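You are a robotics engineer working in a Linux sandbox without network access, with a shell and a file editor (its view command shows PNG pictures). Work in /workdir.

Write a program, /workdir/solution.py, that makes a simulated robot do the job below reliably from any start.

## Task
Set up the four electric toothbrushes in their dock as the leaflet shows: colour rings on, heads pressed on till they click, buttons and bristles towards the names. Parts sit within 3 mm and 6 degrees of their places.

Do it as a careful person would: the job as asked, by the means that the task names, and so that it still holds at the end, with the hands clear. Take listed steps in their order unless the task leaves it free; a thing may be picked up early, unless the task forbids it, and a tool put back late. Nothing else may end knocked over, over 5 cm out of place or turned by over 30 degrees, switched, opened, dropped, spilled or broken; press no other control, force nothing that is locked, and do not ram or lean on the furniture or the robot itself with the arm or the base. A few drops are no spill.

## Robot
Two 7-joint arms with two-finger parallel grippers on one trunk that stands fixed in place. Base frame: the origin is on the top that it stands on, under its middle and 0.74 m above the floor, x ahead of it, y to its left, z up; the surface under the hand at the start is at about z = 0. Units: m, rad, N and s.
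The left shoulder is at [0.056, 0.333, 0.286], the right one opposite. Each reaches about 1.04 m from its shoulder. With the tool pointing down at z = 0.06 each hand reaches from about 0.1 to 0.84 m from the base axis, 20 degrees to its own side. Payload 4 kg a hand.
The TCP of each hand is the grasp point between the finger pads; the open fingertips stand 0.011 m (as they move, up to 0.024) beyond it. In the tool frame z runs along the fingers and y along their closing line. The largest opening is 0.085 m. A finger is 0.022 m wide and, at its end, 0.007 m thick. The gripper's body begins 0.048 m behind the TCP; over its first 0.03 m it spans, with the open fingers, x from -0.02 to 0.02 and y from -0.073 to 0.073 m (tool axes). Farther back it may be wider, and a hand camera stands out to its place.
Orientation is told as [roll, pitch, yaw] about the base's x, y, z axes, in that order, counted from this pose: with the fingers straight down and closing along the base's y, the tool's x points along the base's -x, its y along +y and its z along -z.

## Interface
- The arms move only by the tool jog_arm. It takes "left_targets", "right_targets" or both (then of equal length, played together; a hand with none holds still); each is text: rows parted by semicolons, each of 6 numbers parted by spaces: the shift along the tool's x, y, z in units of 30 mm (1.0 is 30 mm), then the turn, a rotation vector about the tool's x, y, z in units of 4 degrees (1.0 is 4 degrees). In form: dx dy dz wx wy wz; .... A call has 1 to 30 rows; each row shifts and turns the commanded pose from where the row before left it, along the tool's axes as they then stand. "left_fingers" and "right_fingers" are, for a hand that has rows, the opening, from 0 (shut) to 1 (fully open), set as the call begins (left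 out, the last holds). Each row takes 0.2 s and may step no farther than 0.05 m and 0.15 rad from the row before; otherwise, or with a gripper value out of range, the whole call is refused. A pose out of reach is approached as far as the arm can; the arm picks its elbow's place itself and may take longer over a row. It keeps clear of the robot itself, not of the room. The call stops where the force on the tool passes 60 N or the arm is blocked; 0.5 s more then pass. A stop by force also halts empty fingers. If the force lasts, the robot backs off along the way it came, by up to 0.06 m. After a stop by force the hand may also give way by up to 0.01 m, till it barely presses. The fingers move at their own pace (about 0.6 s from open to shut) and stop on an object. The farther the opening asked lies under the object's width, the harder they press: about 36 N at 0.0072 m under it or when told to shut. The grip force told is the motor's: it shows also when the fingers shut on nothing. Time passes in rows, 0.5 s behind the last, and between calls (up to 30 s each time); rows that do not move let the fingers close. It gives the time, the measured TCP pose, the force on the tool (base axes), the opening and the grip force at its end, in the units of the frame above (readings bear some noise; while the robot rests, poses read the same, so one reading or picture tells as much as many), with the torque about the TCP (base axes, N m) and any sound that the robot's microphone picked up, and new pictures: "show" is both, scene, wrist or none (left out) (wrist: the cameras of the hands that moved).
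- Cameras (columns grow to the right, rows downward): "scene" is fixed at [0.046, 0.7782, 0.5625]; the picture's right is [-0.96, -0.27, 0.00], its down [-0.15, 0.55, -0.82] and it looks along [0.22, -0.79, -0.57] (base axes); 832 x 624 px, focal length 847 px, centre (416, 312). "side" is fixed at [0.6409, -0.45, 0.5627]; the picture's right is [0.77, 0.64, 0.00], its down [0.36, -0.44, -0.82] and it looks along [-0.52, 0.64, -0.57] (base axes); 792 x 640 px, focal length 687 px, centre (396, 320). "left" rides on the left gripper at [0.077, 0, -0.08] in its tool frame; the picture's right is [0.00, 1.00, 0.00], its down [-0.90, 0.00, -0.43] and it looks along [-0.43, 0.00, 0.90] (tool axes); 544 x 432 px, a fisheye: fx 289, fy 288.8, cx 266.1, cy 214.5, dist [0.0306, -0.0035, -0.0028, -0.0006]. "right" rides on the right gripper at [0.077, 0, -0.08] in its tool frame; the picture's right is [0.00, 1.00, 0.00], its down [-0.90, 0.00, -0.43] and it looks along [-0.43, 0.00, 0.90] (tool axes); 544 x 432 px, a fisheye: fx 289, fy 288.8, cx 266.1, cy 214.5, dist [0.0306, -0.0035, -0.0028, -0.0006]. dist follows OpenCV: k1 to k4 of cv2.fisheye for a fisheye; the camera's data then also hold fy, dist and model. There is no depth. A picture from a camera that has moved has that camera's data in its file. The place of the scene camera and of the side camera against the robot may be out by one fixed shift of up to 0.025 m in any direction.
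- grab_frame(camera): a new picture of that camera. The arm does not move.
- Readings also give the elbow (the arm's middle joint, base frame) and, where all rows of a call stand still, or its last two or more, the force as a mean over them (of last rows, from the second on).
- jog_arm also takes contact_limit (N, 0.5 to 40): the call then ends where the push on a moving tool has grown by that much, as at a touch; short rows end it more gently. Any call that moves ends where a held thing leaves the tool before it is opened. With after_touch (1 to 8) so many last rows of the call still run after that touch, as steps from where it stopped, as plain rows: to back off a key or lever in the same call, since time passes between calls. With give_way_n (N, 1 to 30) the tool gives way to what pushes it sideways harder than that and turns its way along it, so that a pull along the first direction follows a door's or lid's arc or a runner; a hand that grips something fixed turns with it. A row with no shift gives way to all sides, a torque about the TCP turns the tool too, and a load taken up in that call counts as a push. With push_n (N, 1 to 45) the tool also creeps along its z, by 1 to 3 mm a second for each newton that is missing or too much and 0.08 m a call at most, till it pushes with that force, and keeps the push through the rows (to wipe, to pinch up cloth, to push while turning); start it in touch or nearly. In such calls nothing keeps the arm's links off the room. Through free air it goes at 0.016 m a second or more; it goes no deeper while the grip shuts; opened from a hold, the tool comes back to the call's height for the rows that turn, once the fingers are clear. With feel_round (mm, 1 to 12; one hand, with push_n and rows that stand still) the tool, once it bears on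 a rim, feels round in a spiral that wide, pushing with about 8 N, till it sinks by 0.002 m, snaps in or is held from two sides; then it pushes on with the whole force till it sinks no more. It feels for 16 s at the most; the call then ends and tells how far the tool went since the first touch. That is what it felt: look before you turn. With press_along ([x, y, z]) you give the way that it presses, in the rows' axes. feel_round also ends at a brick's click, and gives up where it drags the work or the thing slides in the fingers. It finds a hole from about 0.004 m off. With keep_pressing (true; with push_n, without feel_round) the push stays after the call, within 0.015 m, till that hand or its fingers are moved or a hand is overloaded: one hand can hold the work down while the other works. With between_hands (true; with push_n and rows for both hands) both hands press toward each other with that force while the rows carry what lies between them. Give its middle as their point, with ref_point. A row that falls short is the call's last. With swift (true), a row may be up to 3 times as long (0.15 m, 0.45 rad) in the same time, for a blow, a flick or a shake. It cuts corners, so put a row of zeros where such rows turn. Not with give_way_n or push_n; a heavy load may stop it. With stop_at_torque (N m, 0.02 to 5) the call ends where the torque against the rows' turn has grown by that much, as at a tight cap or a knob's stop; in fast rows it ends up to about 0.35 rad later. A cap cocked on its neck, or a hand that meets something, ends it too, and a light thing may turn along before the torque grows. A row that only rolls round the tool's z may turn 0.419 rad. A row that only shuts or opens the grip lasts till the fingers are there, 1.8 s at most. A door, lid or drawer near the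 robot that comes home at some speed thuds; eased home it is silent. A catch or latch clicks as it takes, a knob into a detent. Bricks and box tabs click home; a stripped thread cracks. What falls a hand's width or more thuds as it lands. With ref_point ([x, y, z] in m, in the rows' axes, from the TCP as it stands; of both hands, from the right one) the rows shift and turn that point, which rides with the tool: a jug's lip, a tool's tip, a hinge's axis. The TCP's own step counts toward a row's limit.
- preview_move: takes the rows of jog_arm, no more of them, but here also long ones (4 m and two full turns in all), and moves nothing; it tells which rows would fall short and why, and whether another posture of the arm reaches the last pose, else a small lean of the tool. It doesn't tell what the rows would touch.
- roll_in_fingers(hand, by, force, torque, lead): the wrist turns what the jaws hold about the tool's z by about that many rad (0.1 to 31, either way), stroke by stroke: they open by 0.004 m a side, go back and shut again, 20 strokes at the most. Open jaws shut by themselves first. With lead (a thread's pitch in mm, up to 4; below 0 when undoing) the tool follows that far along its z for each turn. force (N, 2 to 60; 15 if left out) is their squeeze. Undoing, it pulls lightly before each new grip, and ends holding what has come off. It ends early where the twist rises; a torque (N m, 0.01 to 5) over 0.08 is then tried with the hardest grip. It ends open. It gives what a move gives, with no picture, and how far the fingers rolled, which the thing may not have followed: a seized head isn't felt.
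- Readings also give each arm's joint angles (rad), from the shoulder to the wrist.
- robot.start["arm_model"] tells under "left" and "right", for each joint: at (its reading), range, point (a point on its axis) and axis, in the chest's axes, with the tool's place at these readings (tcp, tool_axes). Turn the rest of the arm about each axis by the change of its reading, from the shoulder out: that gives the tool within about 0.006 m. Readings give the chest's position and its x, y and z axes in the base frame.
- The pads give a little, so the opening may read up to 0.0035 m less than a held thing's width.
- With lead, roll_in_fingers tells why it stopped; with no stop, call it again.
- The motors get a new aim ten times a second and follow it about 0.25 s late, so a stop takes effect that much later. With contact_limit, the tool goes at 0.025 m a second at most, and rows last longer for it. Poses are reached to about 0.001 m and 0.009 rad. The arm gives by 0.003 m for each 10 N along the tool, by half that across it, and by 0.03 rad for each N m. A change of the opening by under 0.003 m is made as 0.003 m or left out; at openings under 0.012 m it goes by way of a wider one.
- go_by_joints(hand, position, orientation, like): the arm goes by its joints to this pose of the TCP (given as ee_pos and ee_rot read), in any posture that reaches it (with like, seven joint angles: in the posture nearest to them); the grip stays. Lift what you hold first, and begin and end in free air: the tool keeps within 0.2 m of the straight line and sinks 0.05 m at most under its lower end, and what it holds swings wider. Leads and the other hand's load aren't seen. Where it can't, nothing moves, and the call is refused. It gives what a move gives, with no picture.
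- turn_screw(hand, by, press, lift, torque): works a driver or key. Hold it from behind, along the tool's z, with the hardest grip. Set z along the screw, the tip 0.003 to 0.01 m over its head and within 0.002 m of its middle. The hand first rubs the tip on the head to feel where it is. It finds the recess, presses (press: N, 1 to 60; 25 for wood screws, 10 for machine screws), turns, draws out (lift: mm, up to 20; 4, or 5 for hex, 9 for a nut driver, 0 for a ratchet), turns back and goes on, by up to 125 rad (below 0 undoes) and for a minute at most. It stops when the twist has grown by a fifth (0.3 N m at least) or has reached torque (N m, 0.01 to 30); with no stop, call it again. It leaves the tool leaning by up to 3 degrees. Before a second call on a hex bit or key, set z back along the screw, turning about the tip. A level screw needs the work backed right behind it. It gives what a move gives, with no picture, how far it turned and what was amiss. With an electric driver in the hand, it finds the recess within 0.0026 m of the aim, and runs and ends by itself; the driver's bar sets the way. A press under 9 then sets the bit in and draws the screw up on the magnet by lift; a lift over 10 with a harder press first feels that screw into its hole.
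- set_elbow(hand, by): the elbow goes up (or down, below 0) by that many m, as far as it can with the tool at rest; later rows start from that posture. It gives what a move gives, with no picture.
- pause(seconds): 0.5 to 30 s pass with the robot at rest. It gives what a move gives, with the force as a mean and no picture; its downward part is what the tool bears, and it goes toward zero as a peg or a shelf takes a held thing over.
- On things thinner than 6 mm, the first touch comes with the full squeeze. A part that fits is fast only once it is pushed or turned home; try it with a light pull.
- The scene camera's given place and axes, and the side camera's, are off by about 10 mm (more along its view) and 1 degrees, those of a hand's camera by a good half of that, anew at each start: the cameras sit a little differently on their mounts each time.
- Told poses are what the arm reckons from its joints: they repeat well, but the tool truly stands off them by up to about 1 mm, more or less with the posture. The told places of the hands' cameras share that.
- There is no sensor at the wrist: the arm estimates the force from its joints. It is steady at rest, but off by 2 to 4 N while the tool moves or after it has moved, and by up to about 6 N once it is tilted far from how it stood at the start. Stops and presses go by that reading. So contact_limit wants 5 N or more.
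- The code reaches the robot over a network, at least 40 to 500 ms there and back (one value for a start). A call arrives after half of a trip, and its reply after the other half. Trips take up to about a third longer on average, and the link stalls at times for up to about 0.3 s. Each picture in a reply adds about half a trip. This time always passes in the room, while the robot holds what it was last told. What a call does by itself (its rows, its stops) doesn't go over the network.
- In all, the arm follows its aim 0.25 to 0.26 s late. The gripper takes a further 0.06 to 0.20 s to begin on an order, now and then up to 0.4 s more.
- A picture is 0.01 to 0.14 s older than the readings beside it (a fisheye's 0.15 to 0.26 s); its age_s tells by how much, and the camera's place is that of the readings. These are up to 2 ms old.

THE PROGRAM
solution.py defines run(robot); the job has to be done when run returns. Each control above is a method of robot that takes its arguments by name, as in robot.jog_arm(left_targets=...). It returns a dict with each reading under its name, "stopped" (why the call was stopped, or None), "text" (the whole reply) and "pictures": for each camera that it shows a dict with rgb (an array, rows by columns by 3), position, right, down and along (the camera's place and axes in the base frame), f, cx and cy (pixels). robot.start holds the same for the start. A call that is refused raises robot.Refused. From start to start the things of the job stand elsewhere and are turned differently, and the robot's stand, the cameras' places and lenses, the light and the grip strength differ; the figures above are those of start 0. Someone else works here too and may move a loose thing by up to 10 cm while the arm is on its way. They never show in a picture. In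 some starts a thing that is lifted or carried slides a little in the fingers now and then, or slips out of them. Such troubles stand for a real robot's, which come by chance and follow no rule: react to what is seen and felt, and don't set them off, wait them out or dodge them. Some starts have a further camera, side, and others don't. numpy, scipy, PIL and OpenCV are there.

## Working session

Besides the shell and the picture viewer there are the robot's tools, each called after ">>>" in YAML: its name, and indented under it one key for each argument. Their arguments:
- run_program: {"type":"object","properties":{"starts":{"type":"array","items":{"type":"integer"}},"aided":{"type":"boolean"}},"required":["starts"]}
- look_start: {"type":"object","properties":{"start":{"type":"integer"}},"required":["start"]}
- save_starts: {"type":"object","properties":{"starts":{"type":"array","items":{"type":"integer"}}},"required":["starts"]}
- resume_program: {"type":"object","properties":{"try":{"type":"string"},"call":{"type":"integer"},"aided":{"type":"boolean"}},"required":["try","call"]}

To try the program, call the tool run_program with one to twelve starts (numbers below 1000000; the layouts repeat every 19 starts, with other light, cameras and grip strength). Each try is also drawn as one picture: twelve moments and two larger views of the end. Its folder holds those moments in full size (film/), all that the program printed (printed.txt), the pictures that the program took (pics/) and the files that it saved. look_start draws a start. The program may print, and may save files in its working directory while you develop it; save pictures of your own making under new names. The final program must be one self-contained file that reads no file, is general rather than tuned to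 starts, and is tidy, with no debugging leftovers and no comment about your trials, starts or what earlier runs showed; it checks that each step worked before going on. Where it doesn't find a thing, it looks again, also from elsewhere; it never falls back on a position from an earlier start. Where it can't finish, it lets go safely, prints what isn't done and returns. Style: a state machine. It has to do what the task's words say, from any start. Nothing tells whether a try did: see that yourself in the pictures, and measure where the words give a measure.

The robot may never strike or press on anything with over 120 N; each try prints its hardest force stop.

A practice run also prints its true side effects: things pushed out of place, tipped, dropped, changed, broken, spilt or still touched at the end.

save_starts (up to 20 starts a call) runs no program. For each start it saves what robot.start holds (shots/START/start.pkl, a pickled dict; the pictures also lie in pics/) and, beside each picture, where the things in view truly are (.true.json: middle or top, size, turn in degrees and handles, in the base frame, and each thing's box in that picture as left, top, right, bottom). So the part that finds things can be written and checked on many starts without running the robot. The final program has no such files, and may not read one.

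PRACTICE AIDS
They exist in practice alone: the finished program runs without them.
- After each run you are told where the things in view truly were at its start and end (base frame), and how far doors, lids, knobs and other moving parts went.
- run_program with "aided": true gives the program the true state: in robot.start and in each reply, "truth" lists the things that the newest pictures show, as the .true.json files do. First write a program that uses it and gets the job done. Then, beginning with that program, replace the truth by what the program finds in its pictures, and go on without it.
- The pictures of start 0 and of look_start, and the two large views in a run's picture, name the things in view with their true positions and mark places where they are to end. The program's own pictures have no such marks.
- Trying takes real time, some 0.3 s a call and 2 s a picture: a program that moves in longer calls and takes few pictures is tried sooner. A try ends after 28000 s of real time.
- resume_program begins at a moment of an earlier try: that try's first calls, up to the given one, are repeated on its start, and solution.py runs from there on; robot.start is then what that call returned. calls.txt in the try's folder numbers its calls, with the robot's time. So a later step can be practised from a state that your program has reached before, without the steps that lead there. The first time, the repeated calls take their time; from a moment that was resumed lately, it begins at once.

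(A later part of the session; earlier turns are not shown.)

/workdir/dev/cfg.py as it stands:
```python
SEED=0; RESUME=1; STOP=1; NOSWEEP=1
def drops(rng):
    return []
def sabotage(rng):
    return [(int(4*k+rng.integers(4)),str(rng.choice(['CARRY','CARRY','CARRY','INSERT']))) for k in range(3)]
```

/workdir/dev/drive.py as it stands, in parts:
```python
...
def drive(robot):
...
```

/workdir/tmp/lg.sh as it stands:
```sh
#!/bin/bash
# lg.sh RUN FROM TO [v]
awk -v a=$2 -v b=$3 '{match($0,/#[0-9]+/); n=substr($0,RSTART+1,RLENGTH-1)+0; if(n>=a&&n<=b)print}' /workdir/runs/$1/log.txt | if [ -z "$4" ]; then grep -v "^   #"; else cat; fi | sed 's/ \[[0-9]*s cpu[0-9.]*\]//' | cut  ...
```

```bash
cd /workdir; sed -n 1,280p src/i_job.py
```

```text
# ---------------------------------------------------------------- the job

State = Enum("State", "SURVEY CHOOSE SEARCH INSPECT CLEAR SWEEP GRASP CARRY INSERT PRESS RELEASE TAMP VERIFY "
                      "RECOVER FINISH END")

MOST_TROUBLES, MOST_LOOKS, MOST_SURVEYS = 60, 10, 14
TOUCH, HARDEST_PUSH = 7, 48
AIMS = 0.0016 * np.concatenate([[0 * UP], circle(6)[[0, 2, 4, 3, 5, 1]], 1.7 * circle(12)[1::2]])


def cheapest(plans):
    return min(plans, key=lambda plan: plan.cost)


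class Job:
    """The state machine. Each state is the method of that name, which returns the next state.

    SURVEY -> CHOOSE -> GRASP -> CARRY -> INSERT (-> PRESS) -> RELEASE -> CHOOSE ... -> VERIFY -> FINISH.
    CHOOSE also sends for SEARCH (a part is missing), INSPECT (a handle's front is not known), SWEEP (a fallen part
    cannot be taken where it is), CLEAR (handles keep the hands from a part) and TAMP (a head has not clicked).
    Trouble in any state leads to RECOVER.
    """

    def __init__(self, robot):
        self.hands = [Hand(robot, side) for side in ("left", "right")]
        self.scene = Scene(self.hands)
        self.hand = self.hands[0]
        self.part = self.plan = self.trapped = None
        self.grip = self.first_grip = None
        self.twist = self.first_width = 0.0
        self.views, self.riders = [], []
        self.surveys = self.troubles = self.put_offs = 0

    def run(self):
        state = State.SURVEY
        while state is not State.END:
            try:
                state = self.step(state)
            except Trouble as trouble:
                print(f"Trouble in {state.name}: {trouble}")
                self.troubles += 1
                self.scene.setbacks += 1
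                state = State.RECOVER if self.troubles < MOST_TROUBLES else State.FINISH

    def step(self, state):
        return getattr(self, state.name.lower())()

    # ---- moves and looks that the states share

    def go(self, hand, posture):
        """Takes a hand to a posture, with the other arm out of the way."""
        for other in self.hands:
            if other is not hand and not other.resting:
                self.move(other, other.rest)
        self.move(hand, posture)

    def move(self, hand, posture):
        self.hand = hand
        spheres = hand_spheres(hand.opening)
        if self.scene.held:
            spheres = np.concatenate([spheres, self.part.spheres(self.grip)])
        hand.travel(posture, self.scene.obstacles(hand, resting=False), spheres)

    def rise(self, height):
        """Draws the working hand up, at a slant if something hangs over it."""
        position, axes = self.hand.pose
        columns = position + np.linspace(0.2, 1, 8)[:, None, None] * height * WAYS_UP
        for space in (self.scene.screens, Space(self.scene.screens, self.scene.others(self.part))):
            room = space.hand_room(columns, axes, hand_spheres(self.hand.opening)).min(0)
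            if room[0] > 0:
                break
        self.hand.glide((position + height * WAYS_UP[np.minimum(room, 0).argmax()], axes), step=0.015)

    def see(self, pose=None):
        """A new picture from the working hand, after it has gone to the pose."""
        if pose is None:
            self.hand.look()
        else:
            self.hand.glide(pose, look=True)
        view = self.scene.take(self.hand)
        if self.scene.held:
            self.check_held(view)
        return view

    def see_from_best(self, target, merit, *but):
        """A picture of the target from a place of merit that has not been tried since the last progress, if any."""
        tried = np.array([view.place for view in self.views] + [-UP])

        def fresh_merit(eyes):
            return merit(eyes) - 0.7 * np.exp(-length(eyes[:, None] - tried).min(1) / 0.06)

        cover = self.scene.cover(*but)
        vantage = cheapest(Vantage(self.scene, hand, target, fresh_merit, cover) for hand in self.hands)
        if math.isinf(vantage.cost):
            return None
        self.go(vantage.hand, vantage.posture)
        self.hand.open_wide()
        self.views.append(self.see())
        return self.views[-1]

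    def all_there(self, view):
        """Tells whether the picture shows the parts where they were; if not, older pictures no longer count."""
        if self.scene.observe(view):
            return True
        self.views = [view]
        return False

    def holding(self):
        return self.hand.opening > 0.004

    def put_down(self):
        """Lowers what is held, if anything, till it touches, and lets it go there."""
        hand, part = self.hand, self.scene.held
        if part:
            hand.glide(raised(hand.pose, -0.005 - part.lowest(compose(hand.pose, self.grip))), step=0.005, touch=TOUCH)
            hand.fingers(self.plan.opening)
            part.pose, part.lost, self.scene.held = compose(hand.pose, self.grip), True, None
            self.rise(LEAST_RISE)

    def check_held(self, view):
        """Makes sure that the part is still in the fingers, and measures how far it has slid or swung in them."""
        part = self.part
        if not self.holding():
            raise Trouble(f"the {part.name} has left the fingers")
        position, axes = compose(view.tool, self.first_grip)
        pads = view.tool[0] + (FINGERTIP - part.bite) * view.tool[1][:, 2]
        ahead = unit(np.cross(view.tool[1][:, 1], axes[:, 2]))
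        frame = np.stack([ahead, np.cross(axes[:, 2], ahead), axes[:, 2]], -1)
        sags, play = part.looseness(self.first_width - self.hand.opening)
        spread = (0.001 if self.plan.lying else 0.0003, 0.001, 0.002, *(np.array(play) / 2 + 1e-4))
        sags = np.outer(sags, axes[:, 2])
        if self.plan.lying:
            sags = np.vstack([sags, 0.004 * axes @ self.plan.origin[1][2]])
        swings = [times * angle * axis for angle, axis in zip(play[:2], frame.T) if angle > 0.02
                  for times in (1, -1, 2, -2)]
        best = 0
        for sag in sags:
            for swing in [0 * UP] + swings:
                pose = pads + turn(swing) @ (position - sag - pads), turn(swing) @ axes
                fit = Fit(part.outline, pose, [view], spread, 3, None, frame, pads)
                score = fit.strength * (fit.support > 0.3) / (1 + 20 * length(sag - sags[0]) + 2 * length(swing))
                if score > best:
                    best, self.grip = score, compose(undo(view.tool), fit.pose)
        part.pose = compose(view.tool, self.grip)

    # ---- states: finding things

    def survey(self):
        """Looks round with both hands from high up, and finds all things in those pictures."""
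        if self.surveys == MOST_SURVEYS:
            return State.FINISH
        shift = (0, 0.15, -0.1, 0.08)[self.surveys % 4]
        self.surveys += 1
        views = []
        for hand in self.hands:
            if hand.pose[0][2] < 0.305:
                hand.glide(raised(hand.pose, 0.31 - hand.pose[0][2]))
            hand.open_wide()
        for hand in sorted(self.hands, key=lambda hand: hand.inward * hand.pose[0][1]):
            side = math.copysign(2.0, hand.joints[6] * hand.chain.signs[6])
            for swing, lean, spins in ((0.3, -0.3, (side, 0, -side)), (1.0, -0.15, (-side, 0, side))):
                for spin in spins:
                    swing_, lean_ = (swing + abs(shift)) * hand.inward, lean + shift
                    posture = hand.chain.signs * (swing_, lean_, 0, 1.62, 0, 1.32 - lean_, spin)
                    if np.abs(posture - hand.joints)[:6].max() < 0.3:
                        views.append(self.see(hand.chain.forward(posture)[:2]))
                    else:
                        self.go(hand, posture)
                        views.append(self.see())
        if self.scene.dock:
            self.scene.follow_slabs(views)
        elif not self.scene.chart(views):
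            print("The dock, the holder or the leaflet was not found; looking again.")
            return State.SURVEY
        spots = self.scene.spots(views)
        for part in self.scene.parts:
            if part.lost:
                self.scene.locate(part, views, spots)
        for handle in self.scene.parts[:4]:
            for view in views:
                if not handle.lost:
                    self.scene.measure(handle, view, 0.003, stays=True)
        return State.CHOOSE

    def search(self):
        """Looks for a missing part, nearest first to where it was last seen, till an aimed look bears out a find."""
        scene, part = self.scene, self.part
        part.tries += 1
        last, leeway = (WORKPLACE, 0.5) if part.pose is None else (part.pose[0] * (1, 1, 0), 0.25)
        promise = scene.table * np.exp(-length(CELLS - last) / leeway)
        ground = CELLS + (scene.ground(CELLS)[..., None] + 0.004) * UP
        suspect = None if part.pose is None else part.middle
        aims = []
        for _ in range(MOST_LOOKS):
            aims.append(CELLS.reshape(-1, 3)[promise.argmax()] + 0.04 * UP if suspect is None else suspect)
            promise *= 1 - 0.8 * np.exp(-length(CELLS - aims[-1] * (1, 1, 0)) / 0.1)
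            part.lost, suspect = True, None
            view = self.see_from_best(aims[-1], lambda eyes: 0)
            if view is None:
                continue
            seen = view.past(Space(scene.cover(), scene.slabs(0))).sees(ground)
            promise *= 1 - 0.8 * seen * ramp(0.55 - length(ground - view.place), 0.2)
            self.all_there(view)
            scene.follow_slabs(self.views)
            sureness = scene.locate(part, self.views, scene.spots(self.views))
            if not part.lost and length(aims - part.middle).min() > 0.03:
                suspect = part.middle
            elif sureness > 0.35:
                break
        if not part.lost:
            return State.CHOOSE
        part.missed, part.tries = True, part.tries + 4
        part.doubted.clear()
        self.views.clear()
        return State.SURVEY

    def inspect(self):
        """Looks at a handle from where its front is likeliest to be, and measures all handles in that picture."""
        scene, handle = self.scene, self.part
        odds = (YAWS == 0) if handle.yaw_doubt < 1 else np.exp(handle.votes / 10)
        fronts = apply(handle.pose[1] @ about_z(YAWS), FRONT)
        target = handle.pose[0] + 0.07 * UP

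        def merit(eyes):
            facing = np.maximum(unit(eyes - target) @ fronts.T - 0.1, 0) @ odds / length(eyes - target)
            return facing / facing.max()

        handle.looks += 1
        view = self.see_from_best(target, merit, handle)
        if view is None:
            return State.CHOOSE
        self.all_there(view)
        if scene.seated(handle):
            scene.measure_dock(view)
        for each in scene.parts[:4]:
            if not each.lost:
                scene.measure(each, view, stays=each.plumb)
        return State.CHOOSE

    # ---- states: doing the work

    def choose(self):
        """Decides on the next step. A part that a search has not turned up is left till its turn has come."""
        scene = self.scene
        if self.trapped not in scene.undone() or self.trapped.tries >= MOST_TRIES:
            self.trapped = None
        due = [self.trapped] if self.trapped else scene.due()
        if not due:
            return State.FINISH if scene.undone() else State.VERIFY
        todo = [part for part in due if not part.lost]
        for self.part in scene.parts:
            if self.part.lost and (not self.part.missed or self.part in due and not todo):
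                return State.SEARCH
        todo = [part for part in todo if not scene.seated(part)] or todo
        for self.part in todo:
            if isinstance(self.part, Head) and self.part.pressed and scene.seated(self.part):
                return State.TAMP
            if self.part.worth_a_look:
                return State.INSPECT
        strays = [part for part in scene.strays() if part.tries < MOST_TRIES]
        stubborn = [part for part in todo if self.trapped or not part.upright and scene.setbacks % 4 == 3]
        ready = [part for part in todo if self.trapped or not scene.blocked(part)]
        for parts, way in ((stubborn, Removal), ([] if self.trapped else todo, Transfer), (strays, Removal),
                           (strays, Sweeping), (ready, Removal), (ready, Sweeping)):
            if self.adopt(parts, way):
                return State.SWEEP if way is Sweeping else State.GRASP
        self.part = (ready + strays + todo)[0]
        return State.CLEAR

    def adopt(self, parts, way):
        """Takes up a good plan of that kind for one of the parts; tells whether there is any."""
        plans = []
        for part in parts:
            if not plans or cheapest(plans).cost > 6.5:
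                plans += [way(self.scene, hand, part) for hand in self.hands]
        if not plans or math.isinf(cheapest(plans).cost):
            return False
        self.plan = cheapest(plans)
```

```bash
cd /workdir; sed -n 281,540p src/i_job.py; cat dev/drive.py; cat tmp/chk033.py
```

```text
        self.part = self.plan.part
        return True

    def clear(self):
        """Sets aside the nearest handle, if handles are all that keeps the hands from a part that was found twice.

        The part is then fetched out before the handles go back.
        """
        scene, part = self.scene, self.part
        handles = [each for each in scene.parts[:4] if each is not part and not each.lost and each.upright]
        handles = [handle for handle in handles if length((handle.middle - part.middle)[:2]) < 0.2]
        found_twice = any(length(place - part.middle) < 0.015 for place in part.doubted)
        plans = (way(scene.without(handles), hand, part) for way in (Removal, Sweeping) for hand in self.hands)
        if found_twice and any(plan.cost < math.inf for plan in plans):
            for handle in sorted(handles, key=lambda handle: length(handle.middle - part.middle)):
                if self.adopt([handle], Removal):
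                    self.trapped = part
                    return State.GRASP
        part.doubt()
        return State.CHOOSE

    def sighted(self, view, doubt):
        """Measures the part that the hand is coming down on; the answer is like that of Scene.measure."""
        if not self.all_there(view):
            raise Trouble("something is not where it was")
        measured = self.scene.measure(self.part, view, doubt)
        (position, axes), planned = self.plan.pick(), compose(self.plan.origin, self.plan.grip)
        if length(position - planned[0]) > 0.015 or length(turn_of(axes @ planned[1].T)) > 0.45:
            raise Trouble(f"the {self.part.name} is not as it was")
        return measured

    def approach(self):
        """Comes down to just above the part, looking on the way; tells the tool's pose at the part."""
        plan, part, hand = self.plan, self.part, self.plan.hand
        part.tries += 1
        self.go(hand, plan.top)
        hand.fingers(plan.opening)
        from_afar = self.sighted(self.see(), 0.01)
        pose = plan.pick()
        if not hand.can_reach(pose):
            raise Trouble(f"the {part.name} is out of reach")
        lead = max(max(a[2], b[2]) + radius for a, b, radius in part.capsules(part.pose)) + 0.042 - pose[0][2]
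        from_near = self.sighted(self.see(plan.pick(lead)), 0.004)
        if not (from_afar if from_near is None else from_near):
            part.doubt()
            raise Trouble(f"the {part.name} is not plain to see")
        hand.glide(plan.pick(lead))
        return plan.pick()

    def sweep(self):
        """Pushes a fallen part that the fingers cannot get round into the open."""
        plan, part, hand = self.plan, self.part, self.plan.hand
        pose = self.approach()
        if hand.glide(pose, step=0.005, touch=TOUCH):
            if hand.pose[0][2] - pose[0][2] > 0.005:
                part.doubt()
                raise Trouble(f"the hand met something on its way down beside the {part.name}")
            pose = hand.pose
        hand.glide((pose[0] + plan.stroke, pose[1]), step=0.005, touch=2 * TOUCH)
        part.pose, part.lost = (part.pose[0] + hand.pose[0] - pose[0], part.pose[1]), True
        self.views.clear()
        self.rise(LEAST_RISE)
        return State.CHOOSE

    def grasp(self):
        """Takes the part and lifts it."""
        scene, plan, part, hand = self.scene, self.plan, self.part, self.plan.hand
        pose = self.approach()
        touched = hand.glide(pose, step=0.005, touch=TOUCH + 2)
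        if touched and hand.pose[0][2] - pose[0][2] > 0.004 * plan.lying:
            raise Trouble(f"the hand met something on its way down to the {part.name}")
        self.sighted(self.see(), 0.002)
        hand.glide(plan.pick(touched * (hand.pose[0][2] + 0.003 - plan.pick()[0][2])), step=0.005, touch=2 * TOUCH)
        hand.fingers(0)
        if not -0.004 < hand.opening - part.width < 0.006:
            part.doubt()
            raise Trouble(f"the fingers missed the {part.name}")
        self.grip = self.first_grip = compose(undo(hand.pose), part.pose)
        self.first_width, self.put_offs = hand.opening, 0
        self.riders = scene.riders(part)
        for rider in self.riders:
            rider.lost = part.moved_laden = True
        scene.held, plan.origin = part, part.pose
        part.gripped()
        top = hand.aim[0] + plan.lift, hand.aim[1]
        way_out = unit(plan.lift) if plan.lying or isinstance(part, Ring) else part.pose[1][:, 2]
        hand.glide((hand.aim[0] + 0.025 * way_out, hand.aim[1]), step=0.008)
        self.see(top)
        return State.CARRY

    def carry(self):
        """Takes the held part to above its goal."""
        scene, plan, part, hand = self.scene, self.plan, self.part, self.hand
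        handle = scene.parts[part.slot]
        tools = compose(plan.end(YAWS), undo(self.grip))
        space = scene.obstacles(hand) if plan.aside else scene.obstacles(hand, handle)
        station = Station(hand, tools, np.isfinite(plan.twists), plan.goal[0][2], space, hand_spheres(plan.opening))
        cost = station.cost + plan.twists + 2 * scene.blind(raised(tools, 0.03), plan.goal[0], handle)
        cost += 0.1 * np.abs(station.top - hand.joints).sum(1) + scene.whim(cost.shape)
        if math.isinf(cost.min()):
            raise Trouble(f"the {part.name} cannot be put down as it is held")
        self.twist = YAWS[cost.argmin()]
        self.go(hand, station.top[cost.argmin()])
        return State.INSERT

    def seat_pose(self, view):
        """The tool's pose with the held part at its goal, as the picture tells it."""
        scene, plan, part = self.scene, self.plan, self.part
        self.all_there(view)
        if not plan.aside:
            handle = scene.parts[part.slot]
            there = scene.measure_dock(view) is not False and (part is handle or scene.seated(handle))
            if not there or length(scene.goal(part)[0] - plan.goal[0]) > 0.015:
                raise Trouble(f"the place for the {part.name} is not where it was")
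            if part is not handle:
                scene.measure_seated(handle, view)
            plan.goal = scene.goal(part)
        return compose(plan.end(self.twist), undo(self.grip))

    def insert(self):
        """Lowers the held part till it touches; if that is too high up, it is lifted and aimed anew.

        So is a head that gets right down unpressed: it is beside its shaft.
        """
        plan, part, hand = self.plan, self.part, self.hand
        pose = self.seat_pose(self.see())
        if not hand.can_reach(pose):
            raise Trouble(f"the place for the {part.name} is out of reach")
        head = isinstance(part, Head) and not plan.aside
        sags, _ = part.looseness(self.first_width - hand.opening)
        above, snug = part.entry + max(0.012, max(sags) + 0.004), 0.04 if plan.aside else part.snug
        for offset in AIMS:
            pose = self.seat_pose(self.see(raised(pose, above)))
            shifted = pose[0] + offset, pose[1]
            hand.glide(raised(shifted, above - 0.004), step=0.005)
            slid = length(self.grip[0] - self.first_grip[0])
            arrived = hand.glide(raised(shifted, -0.012 - slid), step=0.0025, touch=TOUCH)
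            gap = hand.pose[0][2] - pose[0][2]
            beside = head and gap < 0.002
            if arrived and gap < snug and not beside and self.holding():
                return State.PRESS if head else State.RELEASE
            hand.glide(raised(hand.aim, above - gap), step=0.01)
        raise Trouble(f"the {part.name} does not go in")

    def press(self):
        """Pushes the head down its shaft until it clicks, or slides in the fingers."""
        hand, head = self.hand, self.part
        foot = compose(hand.pose, self.grip)[0][2]
        head.pressed = True
        head.home = hand.push_home(hand.pose[0][2] - foot + self.plan.goal[0][2] - 0.003, HARDEST_PUSH)
        return State.RELEASE

    def release(self):
        """Lets go, draws back, and checks that the part stands where it was put."""
        scene, plan, part, hand = self.scene, self.plan, self.part, self.hand
        position, axes = plan.end(self.twist)
        held = compose(hand.pose, self.grip)
        if not plan.lying:
            axes = about_z(yaw_of(held[1]))
        if isinstance(part, Head) and not (part.home or plan.aside):
            position = position + np.clip(held[0][2] - position[2], 0.005, 0.015) * UP
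        hand.fingers(plan.opening)
        scene.held = None
        if plan.lying:
            part.settle((position, axes))
        part.released((position, axes))
        for rider in self.riders:
            rider.settle((position + rider.seat * axes[:, 2], axes))
        for each in (part, *self.riders):
            each.lost = plan.aside
        if part is self.trapped:
            self.trapped = None
        scene.setbacks = scene.setbacks + 1 if plan.aside else 0
        self.views.clear()
        hand.glide(raised(hand.aim, 0.02), step=0.01)
        self.all_there(self.see(raised(hand.aim, LEAST_RISE - 0.02)))
        return State.CHOOSE

    def tamp(self):
        """Presses a head home that has not clicked, with the shut fingers on its top."""
        scene, head = self.scene, self.part
        head.tries += 1
        plan = cheapest(Tamping(scene, hand, head) for hand in self.hands)
        if math.isinf(plan.cost):
            raise Trouble(f"the {head.name} is out of reach")
        hand = plan.hand
        self.go(hand, plan.top)
        view = self.see()
        if not self.all_there(view):
            raise Trouble("something is not where it was")
        scene.measure_dock(view)
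        pose = compose(scene.goal(head), plan.grip)
        hand.fingers(0)
        hand.glide(raised(pose, 0.03))
        if not hand.glide(raised(pose, -0.005), step=0.0025, touch=TOUCH):
            head.lost = True
            raise Trouble(f"the {head.name} was not felt")
        head.home = hand.push_home(pose[0][2] - 0.005, HARDEST_PUSH) or hand.pose[0][2] - pose[0][2] < 0.002
        hand.glide(raised(pose, 0.06))
        return State.CHOOSE

    def verify(self):
        """Looks at the finished dock from its front."""
        scene = self.scene
        target, front = scene.dock[0] + 0.14 * UP, scene.dock[1] @ FRONT
        view = self.see_from_best(target, lambda eyes: unit((eyes - target) * (1, 1, 0)) @ front, *scene.parts)
        if view is None:
            return State.FINISH
        for handle in scene.parts[:4]:
            handle.lost = scene.measure(handle, view, 0.003, stays=True) is False
        self.all_there(view)
        return State.CHOOSE if any(part.lost for part in scene.parts) else State.FINISH

    # ---- states: when things go wrong, and the end

    def recover(self):
        """Takes stock of the fingers, rises clear, and sets aside a part that is still held.

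        After a run of setbacks, all that is not yet done is looked for anew.
        """
        scene, part, hand = self.scene, self.part, self.hand
        hand.wait()
        self.views.clear()
        if scene.held and not self.holding():
            below = compose(hand.pose, self.grip)[0] * (1, 1, 0), np.eye(3)
            over_seat = length((below[0] - scene.goal(part)[0])[:2]) < 0.02
            part.pose, part.lost, scene.held = scene.goal(part) if over_seat else below, True, None
        if not scene.held and part and hand.opening < part.opening - 0.004:
            hand.fingers(part.opening)
        lowest = compose(hand.pose, self.grip)[0][2] if scene.held else hand.pose[0][2] - FINGERTIP
        if lowest < CRUISE + 0.06:
            self.rise(np.clip(CRUISE - lowest, 0.06, LEAST_RISE + 0.03))
        if scene.held and self.put_offs < 4:
            self.put_offs += 1
            self.plan.set_aside(scene)
            return State.CARRY
        self.put_down()
        if scene.dock and scene.setbacks % 6:
            return State.CHOOSE
        for part in scene.undone():
            part.lost = True
        return State.SURVEY

    def finish(self):
        """Sets down what is still held, puts the arms to rest, and tells what is not done."""
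        scene, hand = self.scene, self.hand
        try:
            self.put_down()
            self.go(hand, hand.rest)
        except Trouble as trouble:
            print(f"The arms are not at rest: {trouble}")
        undone = [part.name for part in scene.undone()]
        print("Not done: " + ", ".join(undone) if undone else "All four toothbrushes are set up.")
        return State.END


def run(robot):
    Job(robot).run()
"""Dev wrapper: logs each state and compares with the truth when aided."""
import time,pickle,os,traceback
import numpy as np, math
import k
from k import *
from harness import Tap
def tname(part):
    return {Handle:BRUSHES[part.slot][0]+' toothbrush handle',Ring:BRUSHES[part.slot][1]+' brush ring',Head:'fresh brush head'}[type(part)]
def tpose(part,truth):
    c=[t for t in truth or [] if t['name']==tname(part)]
    if not c or part.pose is None: return None
    mid=part.pose[0]+part.pose[1][:,2]*{Handle:0.085,Ring:0.004,Head:0.0385}[type(part)]+(part.pose[1]@FRONT*0.002 if type(part) is Head else 0)
    t=min(c,key=lambda t:length(np.array(t['centre'])-mid)); return t,mid
def perr(part,truth):
    r=tpose(part,truth)
    if r is None: return '?'
    t,mid=r; d=(mid-t['centre'])*1000; a=np.degrees(wrap(yaw_of(part.pose[1])-np.radians(t['yaw'])))
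    return f"({d[0]:.0f},{d[1]:.0f},{d[2]:.0f}"+('' if type(part) is Ring else f",{a:.0f}°")+(f",tilt{t['tilt']}/{np.degrees(math.acos(min(1,part.pose[1][2,2]))):.0f}" if t['tilt']>1 else '')+')'
def short(p): return '-' if p is None else type(p).__name__[:2]+str(p.slot)
class Dev(Job):
    def __init__(s,robot):
        s.tap=robot; super().__init__(robot); s.f=open('log.txt','w'); s.t0=time.time(); s.snap=open('snap.pkl','wb'); s.line=[]
        import cfg; s.drops=cfg.drops(np.random.default_rng(int(abs(robot.start['left_ee_pos'][0]+robot.start['right_ee_pos'][1])*1e4)+cfg.SEED))
        for p in s.scene.parts: p.tries=2*cfg.RESUME
    def log(s,*a): print(*a,file=s.f,flush=True)
    def see(s,pose=None):
        st=dict(dock=s.scene.dock,holder=s.scene.holder,parts=[dict(p.__dict__,probes=None,lying_probes=None,views=None) for p in s.scene.parts],held=s.scene.held and s.scene.parts.index(s.scene.held),grip=s.grip,first_grip=s.first_grip,mount={h.side:h.mount for h in s.hands},state=s.state.name,part=s.part and s.scene.parts.index(s.part))
        try: v=super().see(pose)
        finally: pickle.dump((s.tap.n,st),s.snap); s.snap.flush()
        if s.scene.held: s.log(f'   #{s.tap.n} held {perr(s.part,s.tap.truth)} grip {(s.grip[0]*1000).round(1)}')
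        return v
    def step(s,state):
        import cfg
        if state is State.CHOOSE and cfg.STOP and s.scene.dock and all(isinstance(p,Head) for p in s.scene.undone()): return State.FINISH
        s.state=state; t=time.time(); c=time.process_time(); n=s.tap.n
        if s.scene.held and state in (State.CARRY,State.INSERT) and (s.scene.parts.index(s.part),state.name) in s.drops:
            s.drops.remove((s.scene.parts.index(s.part),state.name)); s.hand.fingers(s.part.width+0.008); s.hand.fingers(0); s.log(f'#{s.tap.n} SABOTAGE {short(s.part)} before {state.name}')
        try: nx=super().step(state)
        except Trouble as e:
            s.log(f'#{n}-{s.tap.n} {state.name} {short(s.part)} TROUBLE {e}'); print(f'#{s.tap.n}',end=' '); raise
        x=''; T=s.tap.truth
        if state in (State.CHOOSE,State.CLEAR) and nx in (State.GRASP,State.SWEEP): x=f'{s.plan.hand.side} cost {s.plan.cost:.1f} pitch {np.degrees(math.acos(min(1,-(s.plan.origin[1]@s.plan.grip[1])[2,2]))):.0f}{"L"*s.plan.lying} rise {s.plan.lift[2]:.2f}{"S"*int(abs(s.plan.lift[0])>0)} aside {getattr(s.plan,"aside",None)}'
        if state is State.SWEEP: x=f'stroke {s.plan.stroke*1000}'
        if state in (State.SURVEY,State.SEARCH,State.VERIFY): x=' '.join(short(p)+('LOST' if p.lost else perr(p,T)) for p in s.scene.parts)
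        if state is State.INSPECT: x=' '.join(f'{short(p)}{perr(p,T)}d{np.degrees(p.yaw_doubt):.1f}' for p in s.scene.parts[:4] if not p.lost)
        if state is State.INSERT: x=f'gap {(compose(s.hand.pose,s.grip)[0][2]-s.plan.end(0)[0][2])*1000:.1f} F {s.hand.force}'
        if state in (State.PRESS,State.TAMP): x=f'home {s.part.home}'
        if state is State.RELEASE: x=perr(s.part,T)
        s.log(f'#{n}-{s.tap.n} {state.name} {short(s.part)} {x} [{time.time()-t:.0f}s cpu{time.process_time()-c:.1f}]')
        return nx
def drive(robot):
    np.set_printoptions(precision=1,suppress=True,linewidth=200)
    robot=Tap(robot); j=Dev(robot)
    import cfg
    if cfg.NOSWEEP:
        def no(s,*a): s.cost=math.inf
        Sweeping.__init__=no
    om=j.scene.measure
    def m(part,view,doubt=0.006,stays=False):
        r=om(part,view,doubt,stays)
        if not stays: j.log(f'   #{robot.n} measure {short(part)} {r} {perr(part,robot.truth)} d{np.degrees(part.yaw_doubt):.1f}')
        return r
    j.scene.measure=m
    try: j.run()
    except Exception: j.log(traceback.format_exc()); print(traceback.format_exc()[-600:])
    print(f'{time.time()-j.t0:.0f}s cpu {time.process_time():.0f} calls {robot.n}')
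import numpy as np
D={
92:((.18,.026,-89),[(.185,.117,-88),(.187,.056,-87),(.189,-.003,-90),(.19,-.064,-89)],[(.186,.117),(.187,.056),(.189,-.004),(.19,-.064)],[(.187,-.003,-89),(.183,.117,-91),(.188,-.064,-90),(.185,.056,-90)]),
93:((.277,-.238,99),[(.282,-.328,99),(.273,-.268,100),(.264,-.209,100),(.256,-.15,99)],[(.282,-.328),(.273,-.268),(.264,-.21),(.256,-.15)],[(.284,-.328,96),(.258,-.149,95),(.275,-.268,98),(.266,-.209,96)]),
94:((.363,-.236,13),[(.273,-.248,13),(.332,-.235,13),(.391,-.222,13),(.449,-.209,12)],[(.273,-.248),(.333,-.235),(.391,-.221),(.449,-.209)],[(.274,-.25,11),(.333,-.237,13),(.391,-.224,12),(.45,-.211,11)]),
95:((.289,.225,-171),[(.38,.232,-170),(.32,.223,-168),(.26,.212,-168),(.202,.202,-170)],[(.38,.232),(.32,.222),(.261,.212),(.202,.202)],[(.26,.214,-169),(.319,.225,-169),(.202,.204,-172),(.379,.234,-168)]),
115:((.18,.149,-171),[(.271,.155,-172),(.21,.145,-171),(.151,.138,-170),(.091,.128,-173)],[(.271,.154),(.211,.146),(.151,.138),(.091,.128)],[(.27,.157,-172),(.21,.147,-169),(.091,.13,-175),(.151,.14,-172)]),
97:((.35,-.286,-45),[(.293,-.217,-47),(.334,-.259,-42),(.377,-.302,-44),(.42,-.344,-44)],[(.293,-.217),(.335,-.258),(.377,-.302),(.42,-.344)],[(.291,-.218,-45),(.333,-.26,-45),(.418,-.345,-46),(.375,-.303,-43)]),
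98:((.243,.067,-91),[(.253,.156,-94),(.252,.096,-90),(.251,.036,-91),(.25,-.023,-90)],[(.252,.156),(.252,.096),(.251,.037),(.25,-.023)],[(.251,.156,-91),(.248,-.023,-91),(.25,.096,-92),(.249,.037,-90)]),
99:((.169,.035,108),[(.189,-.052,110),(.17,.005,106),(.152,.062,108),(.133,.118,108)],[(.189,-.052),(.171,.004),(.152,.062),(.134,.118)],[(.172,.005,107),(.191,-.052,108),(.154,.063,108),(.135,.119,110)]),
119:((.191,.235,-84),[(.189,.326,-84),(.196,.267,-82),(.203,.207,-83),(.21,.147,-85)],[(.189,.326),(.197,.267),(.204,.207),(.21,.147)],[(.208,.147,-84),(.201,.206,-81),(.194,.266,-84),(.187,.325,-82)]),
120:((.34,-.245,-5),[(.251,-.229,-6),(.311,-.234,-4),(.37,-.239,-5),(.431,-.243,-5)],[(.251,-.229),(.312,-.234),(.37,-.238),(.43,-.244)],[(.251,-.231,-4),(.311,-.236,-3),(.37,-.241,-8),(.432,-.246,-5)]),
}
for s,(d,H,R,T) in D.items():
    a=np.radians(d[2]); M=np.array([[np.cos(a),-np.sin(a)],[np.sin(a),np.cos(a)]])
    g=lambda y:np.array([d[:2]+M@[(k-1.5)*.06,y] for k in range(4)])
    eh=np.linalg.norm(np.array(H)[:,:2]-g(.008),axis=1).max(); er=np.linalg.norm(np.array(R)-g(.008),axis=1).max()
    et=np.linalg.norm(np.array(T)[:,None,:2]-g(.006),axis=2).min(0).max()
    print(s,'mm handle %.1f ring %.1f head %.1f'%(eh*1e3,er*1e3,et*1e3),'deg handle',max(abs(h[2]-d[2]) for h in H),'head',max(abs(h[2]-d[2]) for h in T))
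```

```bash
cd /workdir; ls runs/034_start128; cat runs/034_start128/printed.txt; wc -l runs/034_start128/calls.txt; awk 'NR<=130' runs/034_start128/calls.txt | cut -c1-110 | awk 'NR%3==0'
```

```text
calls.txt
film
film.png
pics
printed.txt
solution.py
Trouble in CARRY: stopped (left hand): the held thing left the tool; the commanded pose is now the measured one
Trouble in GRASP: something is not where it was
Not done: black handle, white handle, pink handle, green handle, red ring, purple ring, yellow ring, blue ring, head of the black brush, head of the white brush, head of the pink brush, head of the green brush
506 runs/034_start128/calls.txt
3 9.6 s go_by_joints
6 17.6 s jog_arm
9 28.5 s go_by_joints
12 40.7 s go_by_joints
15 49.2 s go_by_joints
18 61.1 s jog_arm
21 72.1 s go_by_joints
24 81.8 s jog_arm
27 125.0 s go_by_joints
30 142.8 s go_by_joints
33 150.8 s go_by_joints
36 169.2 s jog_arm
39 192.6 s jog_arm
42 205.9 s go_by_joints
45 238.2 s go_by_joints
48 254.0 s go_by_joints
51 291.7 s go_by_joints
54 297.5 s jog_arm
57 309.6 s jog_arm
60 321.7 s go_by_joints
63 328.4 s jog_arm
66 331.8 s jog_arm
69 338.0 s jog_arm
72 343.1 s jog_arm
75 359.2 s jog_arm
78 364.4 s jog_arm
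81 371.3 s jog_arm
84 387.6 s jog_arm
87 390.9 s jog_arm
90 397.2 s jog_arm
93 400.8 s jog_arm
96 407.5 s jog_arm
99 413.4 s jog_arm
102 426.1 s jog_arm
105 444.6 s go_by_joints
108 453.5 s jog_arm
111 469.0 s go_by_joints
114 477.1 s go_by_joints
117 487.9 s jog_arm
120 506.9 s go_by_joints
123 519.2 s jog_arm
126 532.9 s jog_arm
129 551.0 s jog_arm
```

```bash
cd /workdir; sed -n 72,112p runs/034_start128/calls.txt | cut -c1-100; sed -i '1s/.*/SEED=0; RESUME=1; STOP=0; NOSWEEP=0/' dev/cfg.py; cat src/*.py > dev/k.py; cat dev/harness.py; cat tmp/sum.sh
```

```text
72 343.1 s jog_arm
73 350.9 s go_by_joints
74 358.2 s go_by_joints
75 359.2 s jog_arm
76 360.4 s preview_move
77 362.6 s jog_arm
78 364.4 s jog_arm
79 369.3 s jog_arm
80 370.3 s jog_arm
81 371.3 s jog_arm
82 373.1 s jog_arm
83 386.8 s go_by_joints
84 387.6 s jog_arm
85 388.6 s jog_arm
86 388.9 s preview_move
87 390.9 s jog_arm
88 391.9 s jog_arm
89 396.1 s jog_arm
90 397.2 s jog_arm
91 398.1 s jog_arm
92 399.4 s jog_arm
93 400.8 s jog_arm
94 403.2 s jog_arm
95 406.3 s go_by_joints
96 407.5 s jog_arm
97 409.0 s jog_arm
98 412.1 s go_by_joints
99 413.4 s jog_arm
100 414.4 s jog_arm
101 425.1 s go_by_joints
102 426.1 s jog_arm
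103 438.4 s go_by_joints
104 439.4 s jog_arm
105 444.6 s go_by_joints
106 445.6 s jog_arm
107 452.4 s go_by_joints
108 453.5 s jog_arm
109 460.3 s go_by_joints
110 461.3 s jog_arm
111 469.0 s go_by_joints
112 472.1 s go_by_joints
import pickle, time, copy
class Tap:
    """Logs calls and replies (dev only)."""
    def __init__(s,robot):
        s._r=robot; s.start=robot.start; s.Refused=robot.Refused; s.truth=robot.start.get('truth'); s._f=open('tap.pkl','wb'); s.n=0; s.spent={}
        s._put('start',{},robot.start)
    def _put(s,name,kw,o):
        if isinstance(o,dict):
            o=dict(o); o['pictures']={c:{k:v for k,v in p.items() if k!='rgb'} for c,p in o.get('pictures',{}).items()}
        pickle.dump((s.n,name,kw,o),s._f); s._f.flush()
    def __getattr__(s,name):
        def f(**kw):
            s.n+=1; t=time.time()
            try: o=getattr(s._r,name)(**kw)
            except s._r.Refused as e: s._put(name,kw,str(e)); raise
            k=name+('+pic' if o.get('pictures') else ''); a=s.spent.setdefault(k,[0,0]); a[0]+=1; a[1]=round(a[1]+time.time()-t,1)
            if o.get('pictures') and 'truth' in o: s.truth=o['truth']
            s._put(name,kw,o); return o
        return f
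#!/bin/bash
# sum.sh RUN FROM TO : compact log
/workdir/tmp/lg.sh $1 ${2:-0} ${3:-9999} | W=400 awk '{ if ($2=="SEARCH" && $4!="TROUBLE") {o=$1" "$2" "$3; for(i=4;i<=NF;i++) if (index($i,$3)==1 || index($i,"LOST")) o=o" "$i; print o} else if ($2=="SURVEY"||$2=="INSPECT"||$2=="VERIFY") printf "%s %s %s; ",$1,$2,$3; else if ($2=="CHOOSE") {if (NF>3) printf "%s %s %s c%s p%s %s; ",$1,$3,$4,$6,$8,($12=="True"?"ASIDE":"")} else if ($4=="TROUBLE") print substr($0,1,90); else if ($2=="SWEEP") print; else if ($2=="RELEASE") print "REL",$4; else if ($2=="INSERT") printf "gap %s; ",$5; else if ($2=="PRESS"||$2=="TAMP") printf "%s %s; ",$2,$5}'
```

View /workdir/runs/034_start128/film.png

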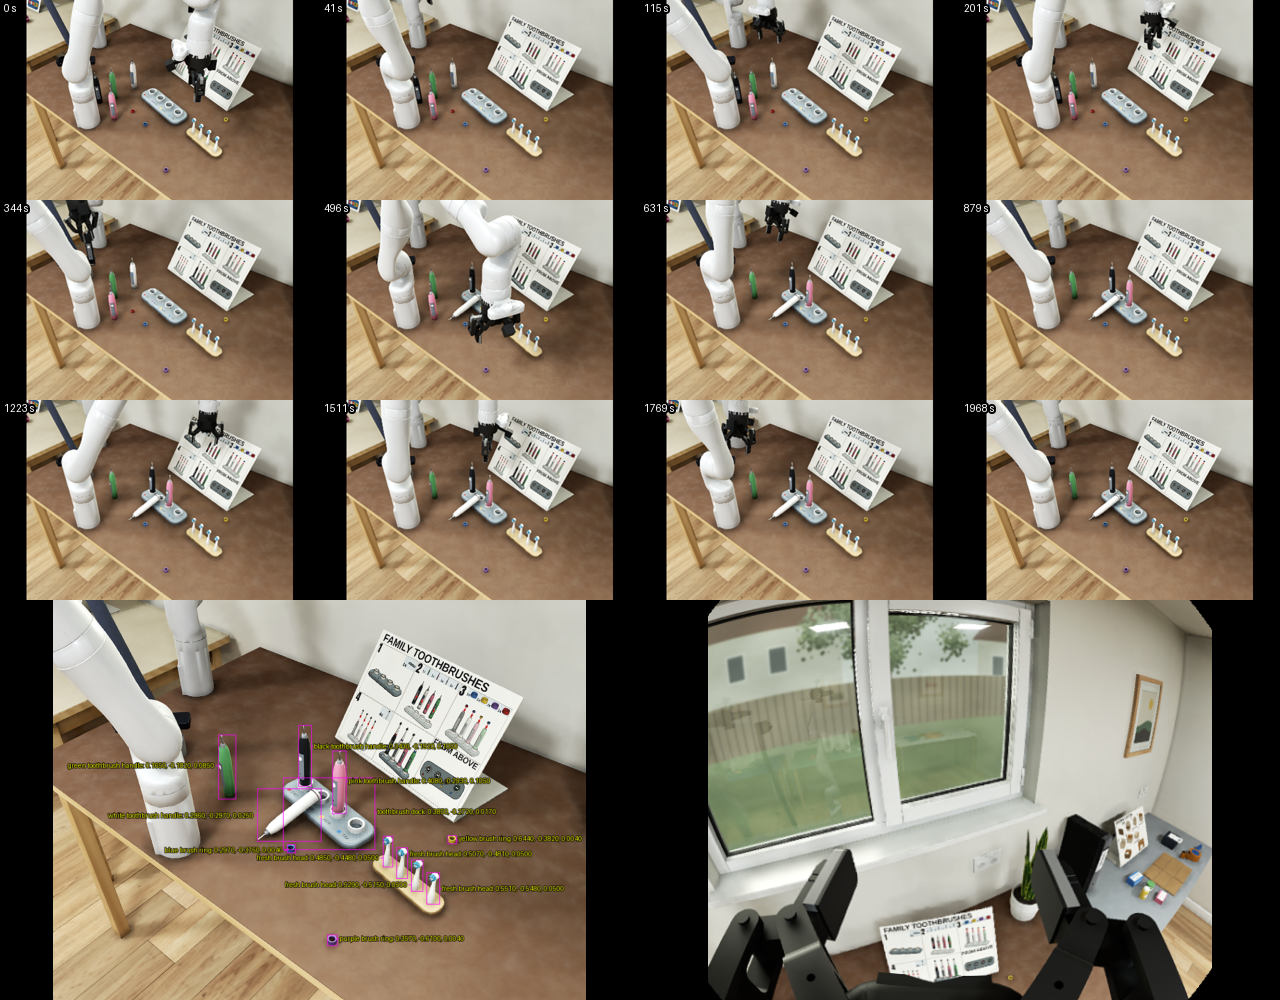

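>>> resume_program:
  try: "034_start128"
  call: 108
  aided: true

```text
start 128: the program ran to its end; ended at 1675 s after 510 calls; force stops 0; side effects: none; picture: runs/038_start128/film.png
truly, at the start (base frame, m): toothbrush dock middle [0.385, -0.272, 0.017], turned -57.0 degrees; black toothbrush handle middle [0.096, -0.209, 0.085], turned 2.0 degrees; red brush ring middle [0.247, -0.288, 0.004], turned -66.0 degrees; white toothbrush handle middle [0.259, -0.116, 0.085], turned -35.0 degrees; purple brush ring middle [0.357, -0.61, 0.004], turned 80.0 degrees; pink toothbrush handle middle [0.167, -0.324, 0.085], turned -3.0 degrees; yellow brush ring middle [0.644, -0.382, 0.004], turned 154.0 degrees; green toothbrush handle middle [0.165, -0.182, 0.085], turned -67.0 degrees; blue brush ring middle [0.297, -0.375, 0.004], turned 79.0 degrees; fresh brush head middle [0.485, -0.448, 0.05], turned -57.0 degrees; fresh brush head middle [0.507, -0.481, 0.05], turned -57.0 degrees; fresh brush head middle [0.529, -0.515, 0.05], turned -57.0 degrees; fresh brush head middle [0.551, -0.548, 0.05], turned -57.0 degrees; leaflet middle [0.633, -0.101, 0.133], turned -58.0 degrees; brush head holder middle [0.52, -0.497, 0.014], turned -57.0 degrees
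truly, at the end (base frame, m): toothbrush dock middle [0.385, -0.272, 0.017], turned -57.0 degrees; black toothbrush handle middle [0.343, -0.192, 0.105], turned -57.0 degrees; red brush ring middle [0.343, -0.192, 0.164], turned -46.0 degrees; white toothbrush handle middle [0.376, -0.242, 0.105], turned -61.0 degrees; purple brush ring middle [0.377, -0.242, 0.164], turned 143.0 degrees; pink toothbrush handle middle [0.408, -0.293, 0.105], turned -58.0 degrees; yellow brush ring middle [0.408, -0.293, 0.164], turned 172.0 degrees; green toothbrush handle middle [0.441, -0.343, 0.105], turned -57.0 degrees; blue brush ring middle [0.442, -0.343, 0.164], turned 20.0 degrees; fresh brush head middle [0.406, -0.294, 0.207], turned -56.0 degrees; fresh brush head middle [0.341, -0.193, 0.206], turned -58.0 degrees; fresh brush head middle [0.375, -0.243, 0.207], turned -57.0 degrees; fresh brush head middle [0.44, -0.344, 0.208], turned -58.0 degrees
#117 Trouble in GRASP: stopped in row 4 (left hand): the held thing left the tool; the commanded pose is now the measured one
#401 Trouble in SWEEP: the head of the white brush is not plain to see
#463 Trouble in SWEEP: the head of the black brush is not plain to see
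All four toothbrushes are set up.
1661s cpu 450 calls 510
```

```bash
cd /workdir/tmp; W=170 ./sum.sh 038_start128 | cut -c1-600; cat ../runs/034_start128/printed.txt | tail -5; cat lg.sh
```

```text
#0-23 SURVEY -; #23-28 INSPECT Ha2; #28-31 INSPECT Ha3; #31-33 INSPECT Ha3; #33-38 INSPECT Ha3; #38-38 Ha2 right c5.8 p60 ; gap 0.6; REL (1,-0,0,1°)
#64-64 Ha3 right c5.5 p30 ; gap 1.2; REL (2,1,0,-0°)
#86-86 He3 right c14.4 p43L ; #86-95 SWEEP He3 stroke [30.1 13.5  0. ]
#95-103 SEARCH He3
#103-103 Ha1 left c2.2 p19L ASIDE; #103-117 GRASP Ha1 TROUBLE stopped in row 4 (left hand): the held thing left the tool; the
#120-125 SEARCH Ha1 Ha1(0,1,2,53°,tilt100/100)
#125-125 Ha1 left c0.8 p5L ASIDE; gap -4.1; REL (-0,2,9,3°,tilt91/101)
#146-149 SEARCH Ha1 Ha1(1,1,1,2°,tilt91/90)
#149-149 Ha1 left c7.4 p35L ; gap 0.8; REL (1,1,-1,-72°)
#182-185 INSPECT Ha1; #185-187 INSPECT Ha1; #187-192 INSPECT Ha1; #192-192 Ha0 right c1.1 p0 ; gap 0.7; REL (1,0,-1,-0°)
#213-216 INSPECT Ha0; #216-216 Ha1 right c1.0 p0 ; gap 0.9; REL (2,0,-1,4°)
#237-240 INSPECT Ha1; #240-240 Ri0 left c1.8 p15 ; gap 2.7; REL (0,1,-1)
#264-264 Ri1 right c1.5 p0 ; gap 1.2; REL (0,-0,-1)
#288-288 Ri2 right c0.3 p0 ; gap 0.9; REL (1,2,-1)
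#309-309 Ri3 right c1.7 p30 ; gap 1.3; REL (1,2,-1)
#330-330 He2 right c0.2 p0 ; gap 14.1; PRESS True; REL (1,1,-1,-1°,tilt2/0)
#363-363 He3 right c0.3 p0 ; gap 8.0; PRESS True; REL (1,1,-3,1°)
#393-393 He1 left c15.5 p38L ; #393-401 SWEEP He1 TROUBLE the head of the white brush is not plain to see
#404-426 SEARCH He1 He1(1,1,1,-0°)
#426-426 He1 right c1.1 p0 ; gap 13.3; PRESS True; REL (1,0,-1,0°)
#458-458 He0 right c15.7 p60L ; #458-463 SWEEP He0 TROUBLE the head of the black brush is not plain to see
#466-472 SEARCH He0 He0(1,1,1,-4°)
#472-472 He0 right c1.0 p0 ; gap 13.8; PRESS True; REL (1,0,-0,2°)
#505-508 VERIFY He0; 
Trouble in CARRY: stopped (left hand): the held thing left the tool; the commanded pose is now the measured one
Trouble in GRASP: something is not where it was
Not done: black handle, white handle, pink handle, green handle, red ring, purple ring, yellow ring, blue ring, head of the black brush, head of the white brush, head of the pink brush, head of the green brush
#!/bin/bash
# lg.sh RUN FROM TO [v]
awk -v a=$2 -v b=$3 '{match($0,/#[0-9]+/); n=substr($0,RSTART+1,RLENGTH-1)+0; if(n>=a&&n<=b)print}' /workdir/runs/$1/log.txt | if [ -z "$4" ]; then grep -v "^   #"; else cat; fi | sed 's/ \[[0-9]*s cpu[0-9.]*\]//' | cut -c1-${W:-150}
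```

View /workdir/runs/038_start128/film.png

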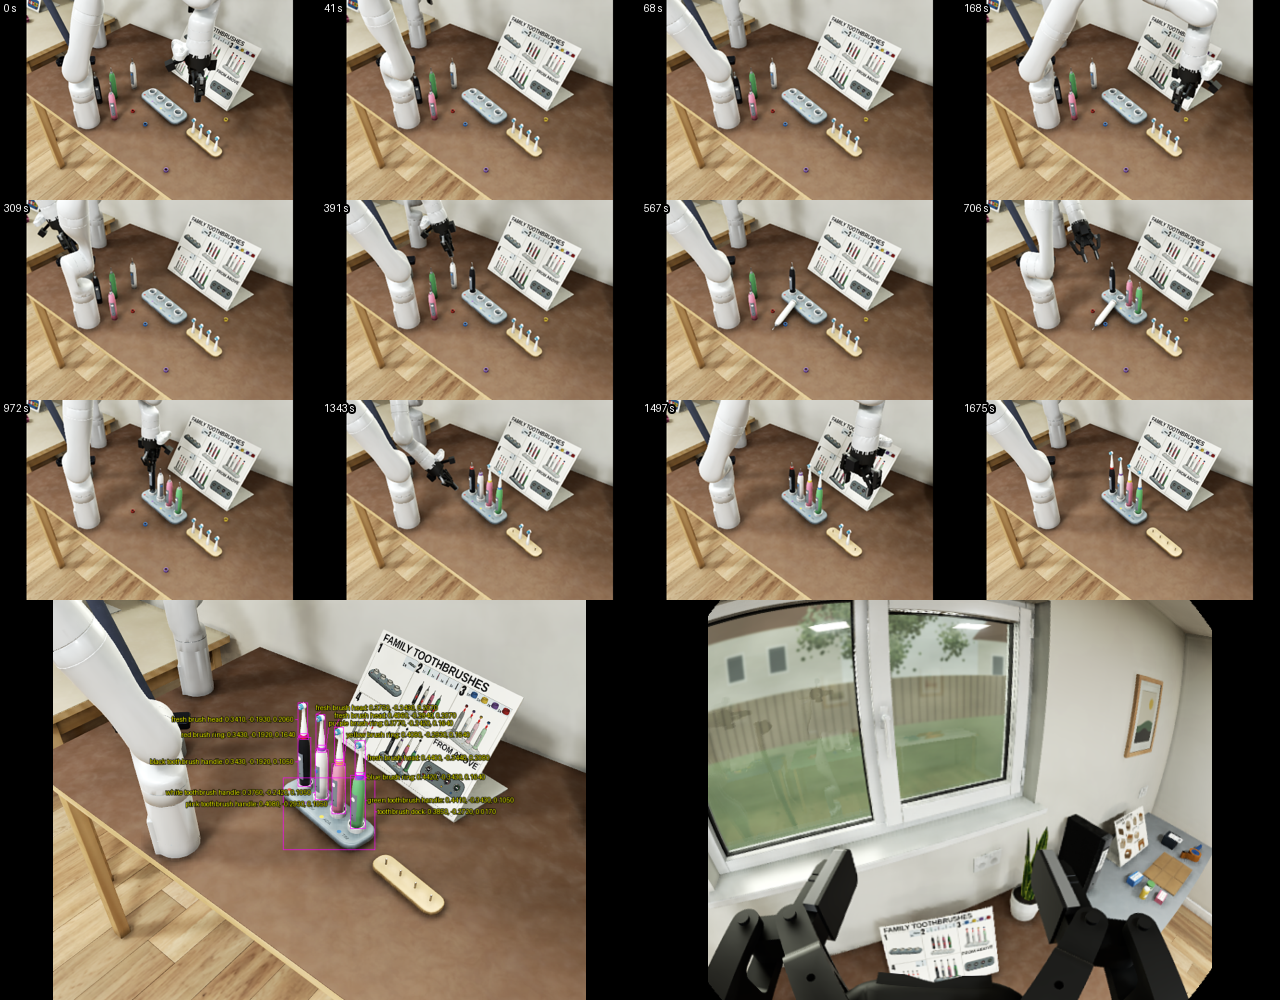

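```bash
cd /workdir; python - <<'E'
s=open('dev/drive.py').read()
s=s.replace("    om=j.scene.measure\n","""    if getattr(cfg,'HIDE',None) is not None:
        ol=j.scene.locate
        def loc(part,views,spots):
            if part is j.scene.parts[cfg.HIDE]: part.lost=True; return 0
            return ol(part,views,spots)
        j.scene.locate=loc
    om=j.scene.measure
""")
open('dev/drive.py','w').write(s)
E
sed -i '1s/.*/SEED=0; RESUME=0; STOP=0; NOSWEEP=0; HIDE=7/' dev/cfg.py; wc -l runs/038_start128/calls.txt; sed -n 410,420p runs/038_start128/calls.txt
```

```text
618 runs/038_start128/calls.txt
410 1164.7 s jog_arm
411 1165.2 s preview_move
412 1166.8 s jog_arm
413 1168.0 s jog_arm
414 1172.3 s jog_arm
415 1173.3 s jog_arm
416 1174.3 s jog_arm
417 1176.1 s jog_arm
418 1183.2 s go_by_joints
419 1184.0 s jog_arm
420 1185.1 s jog_arm
```

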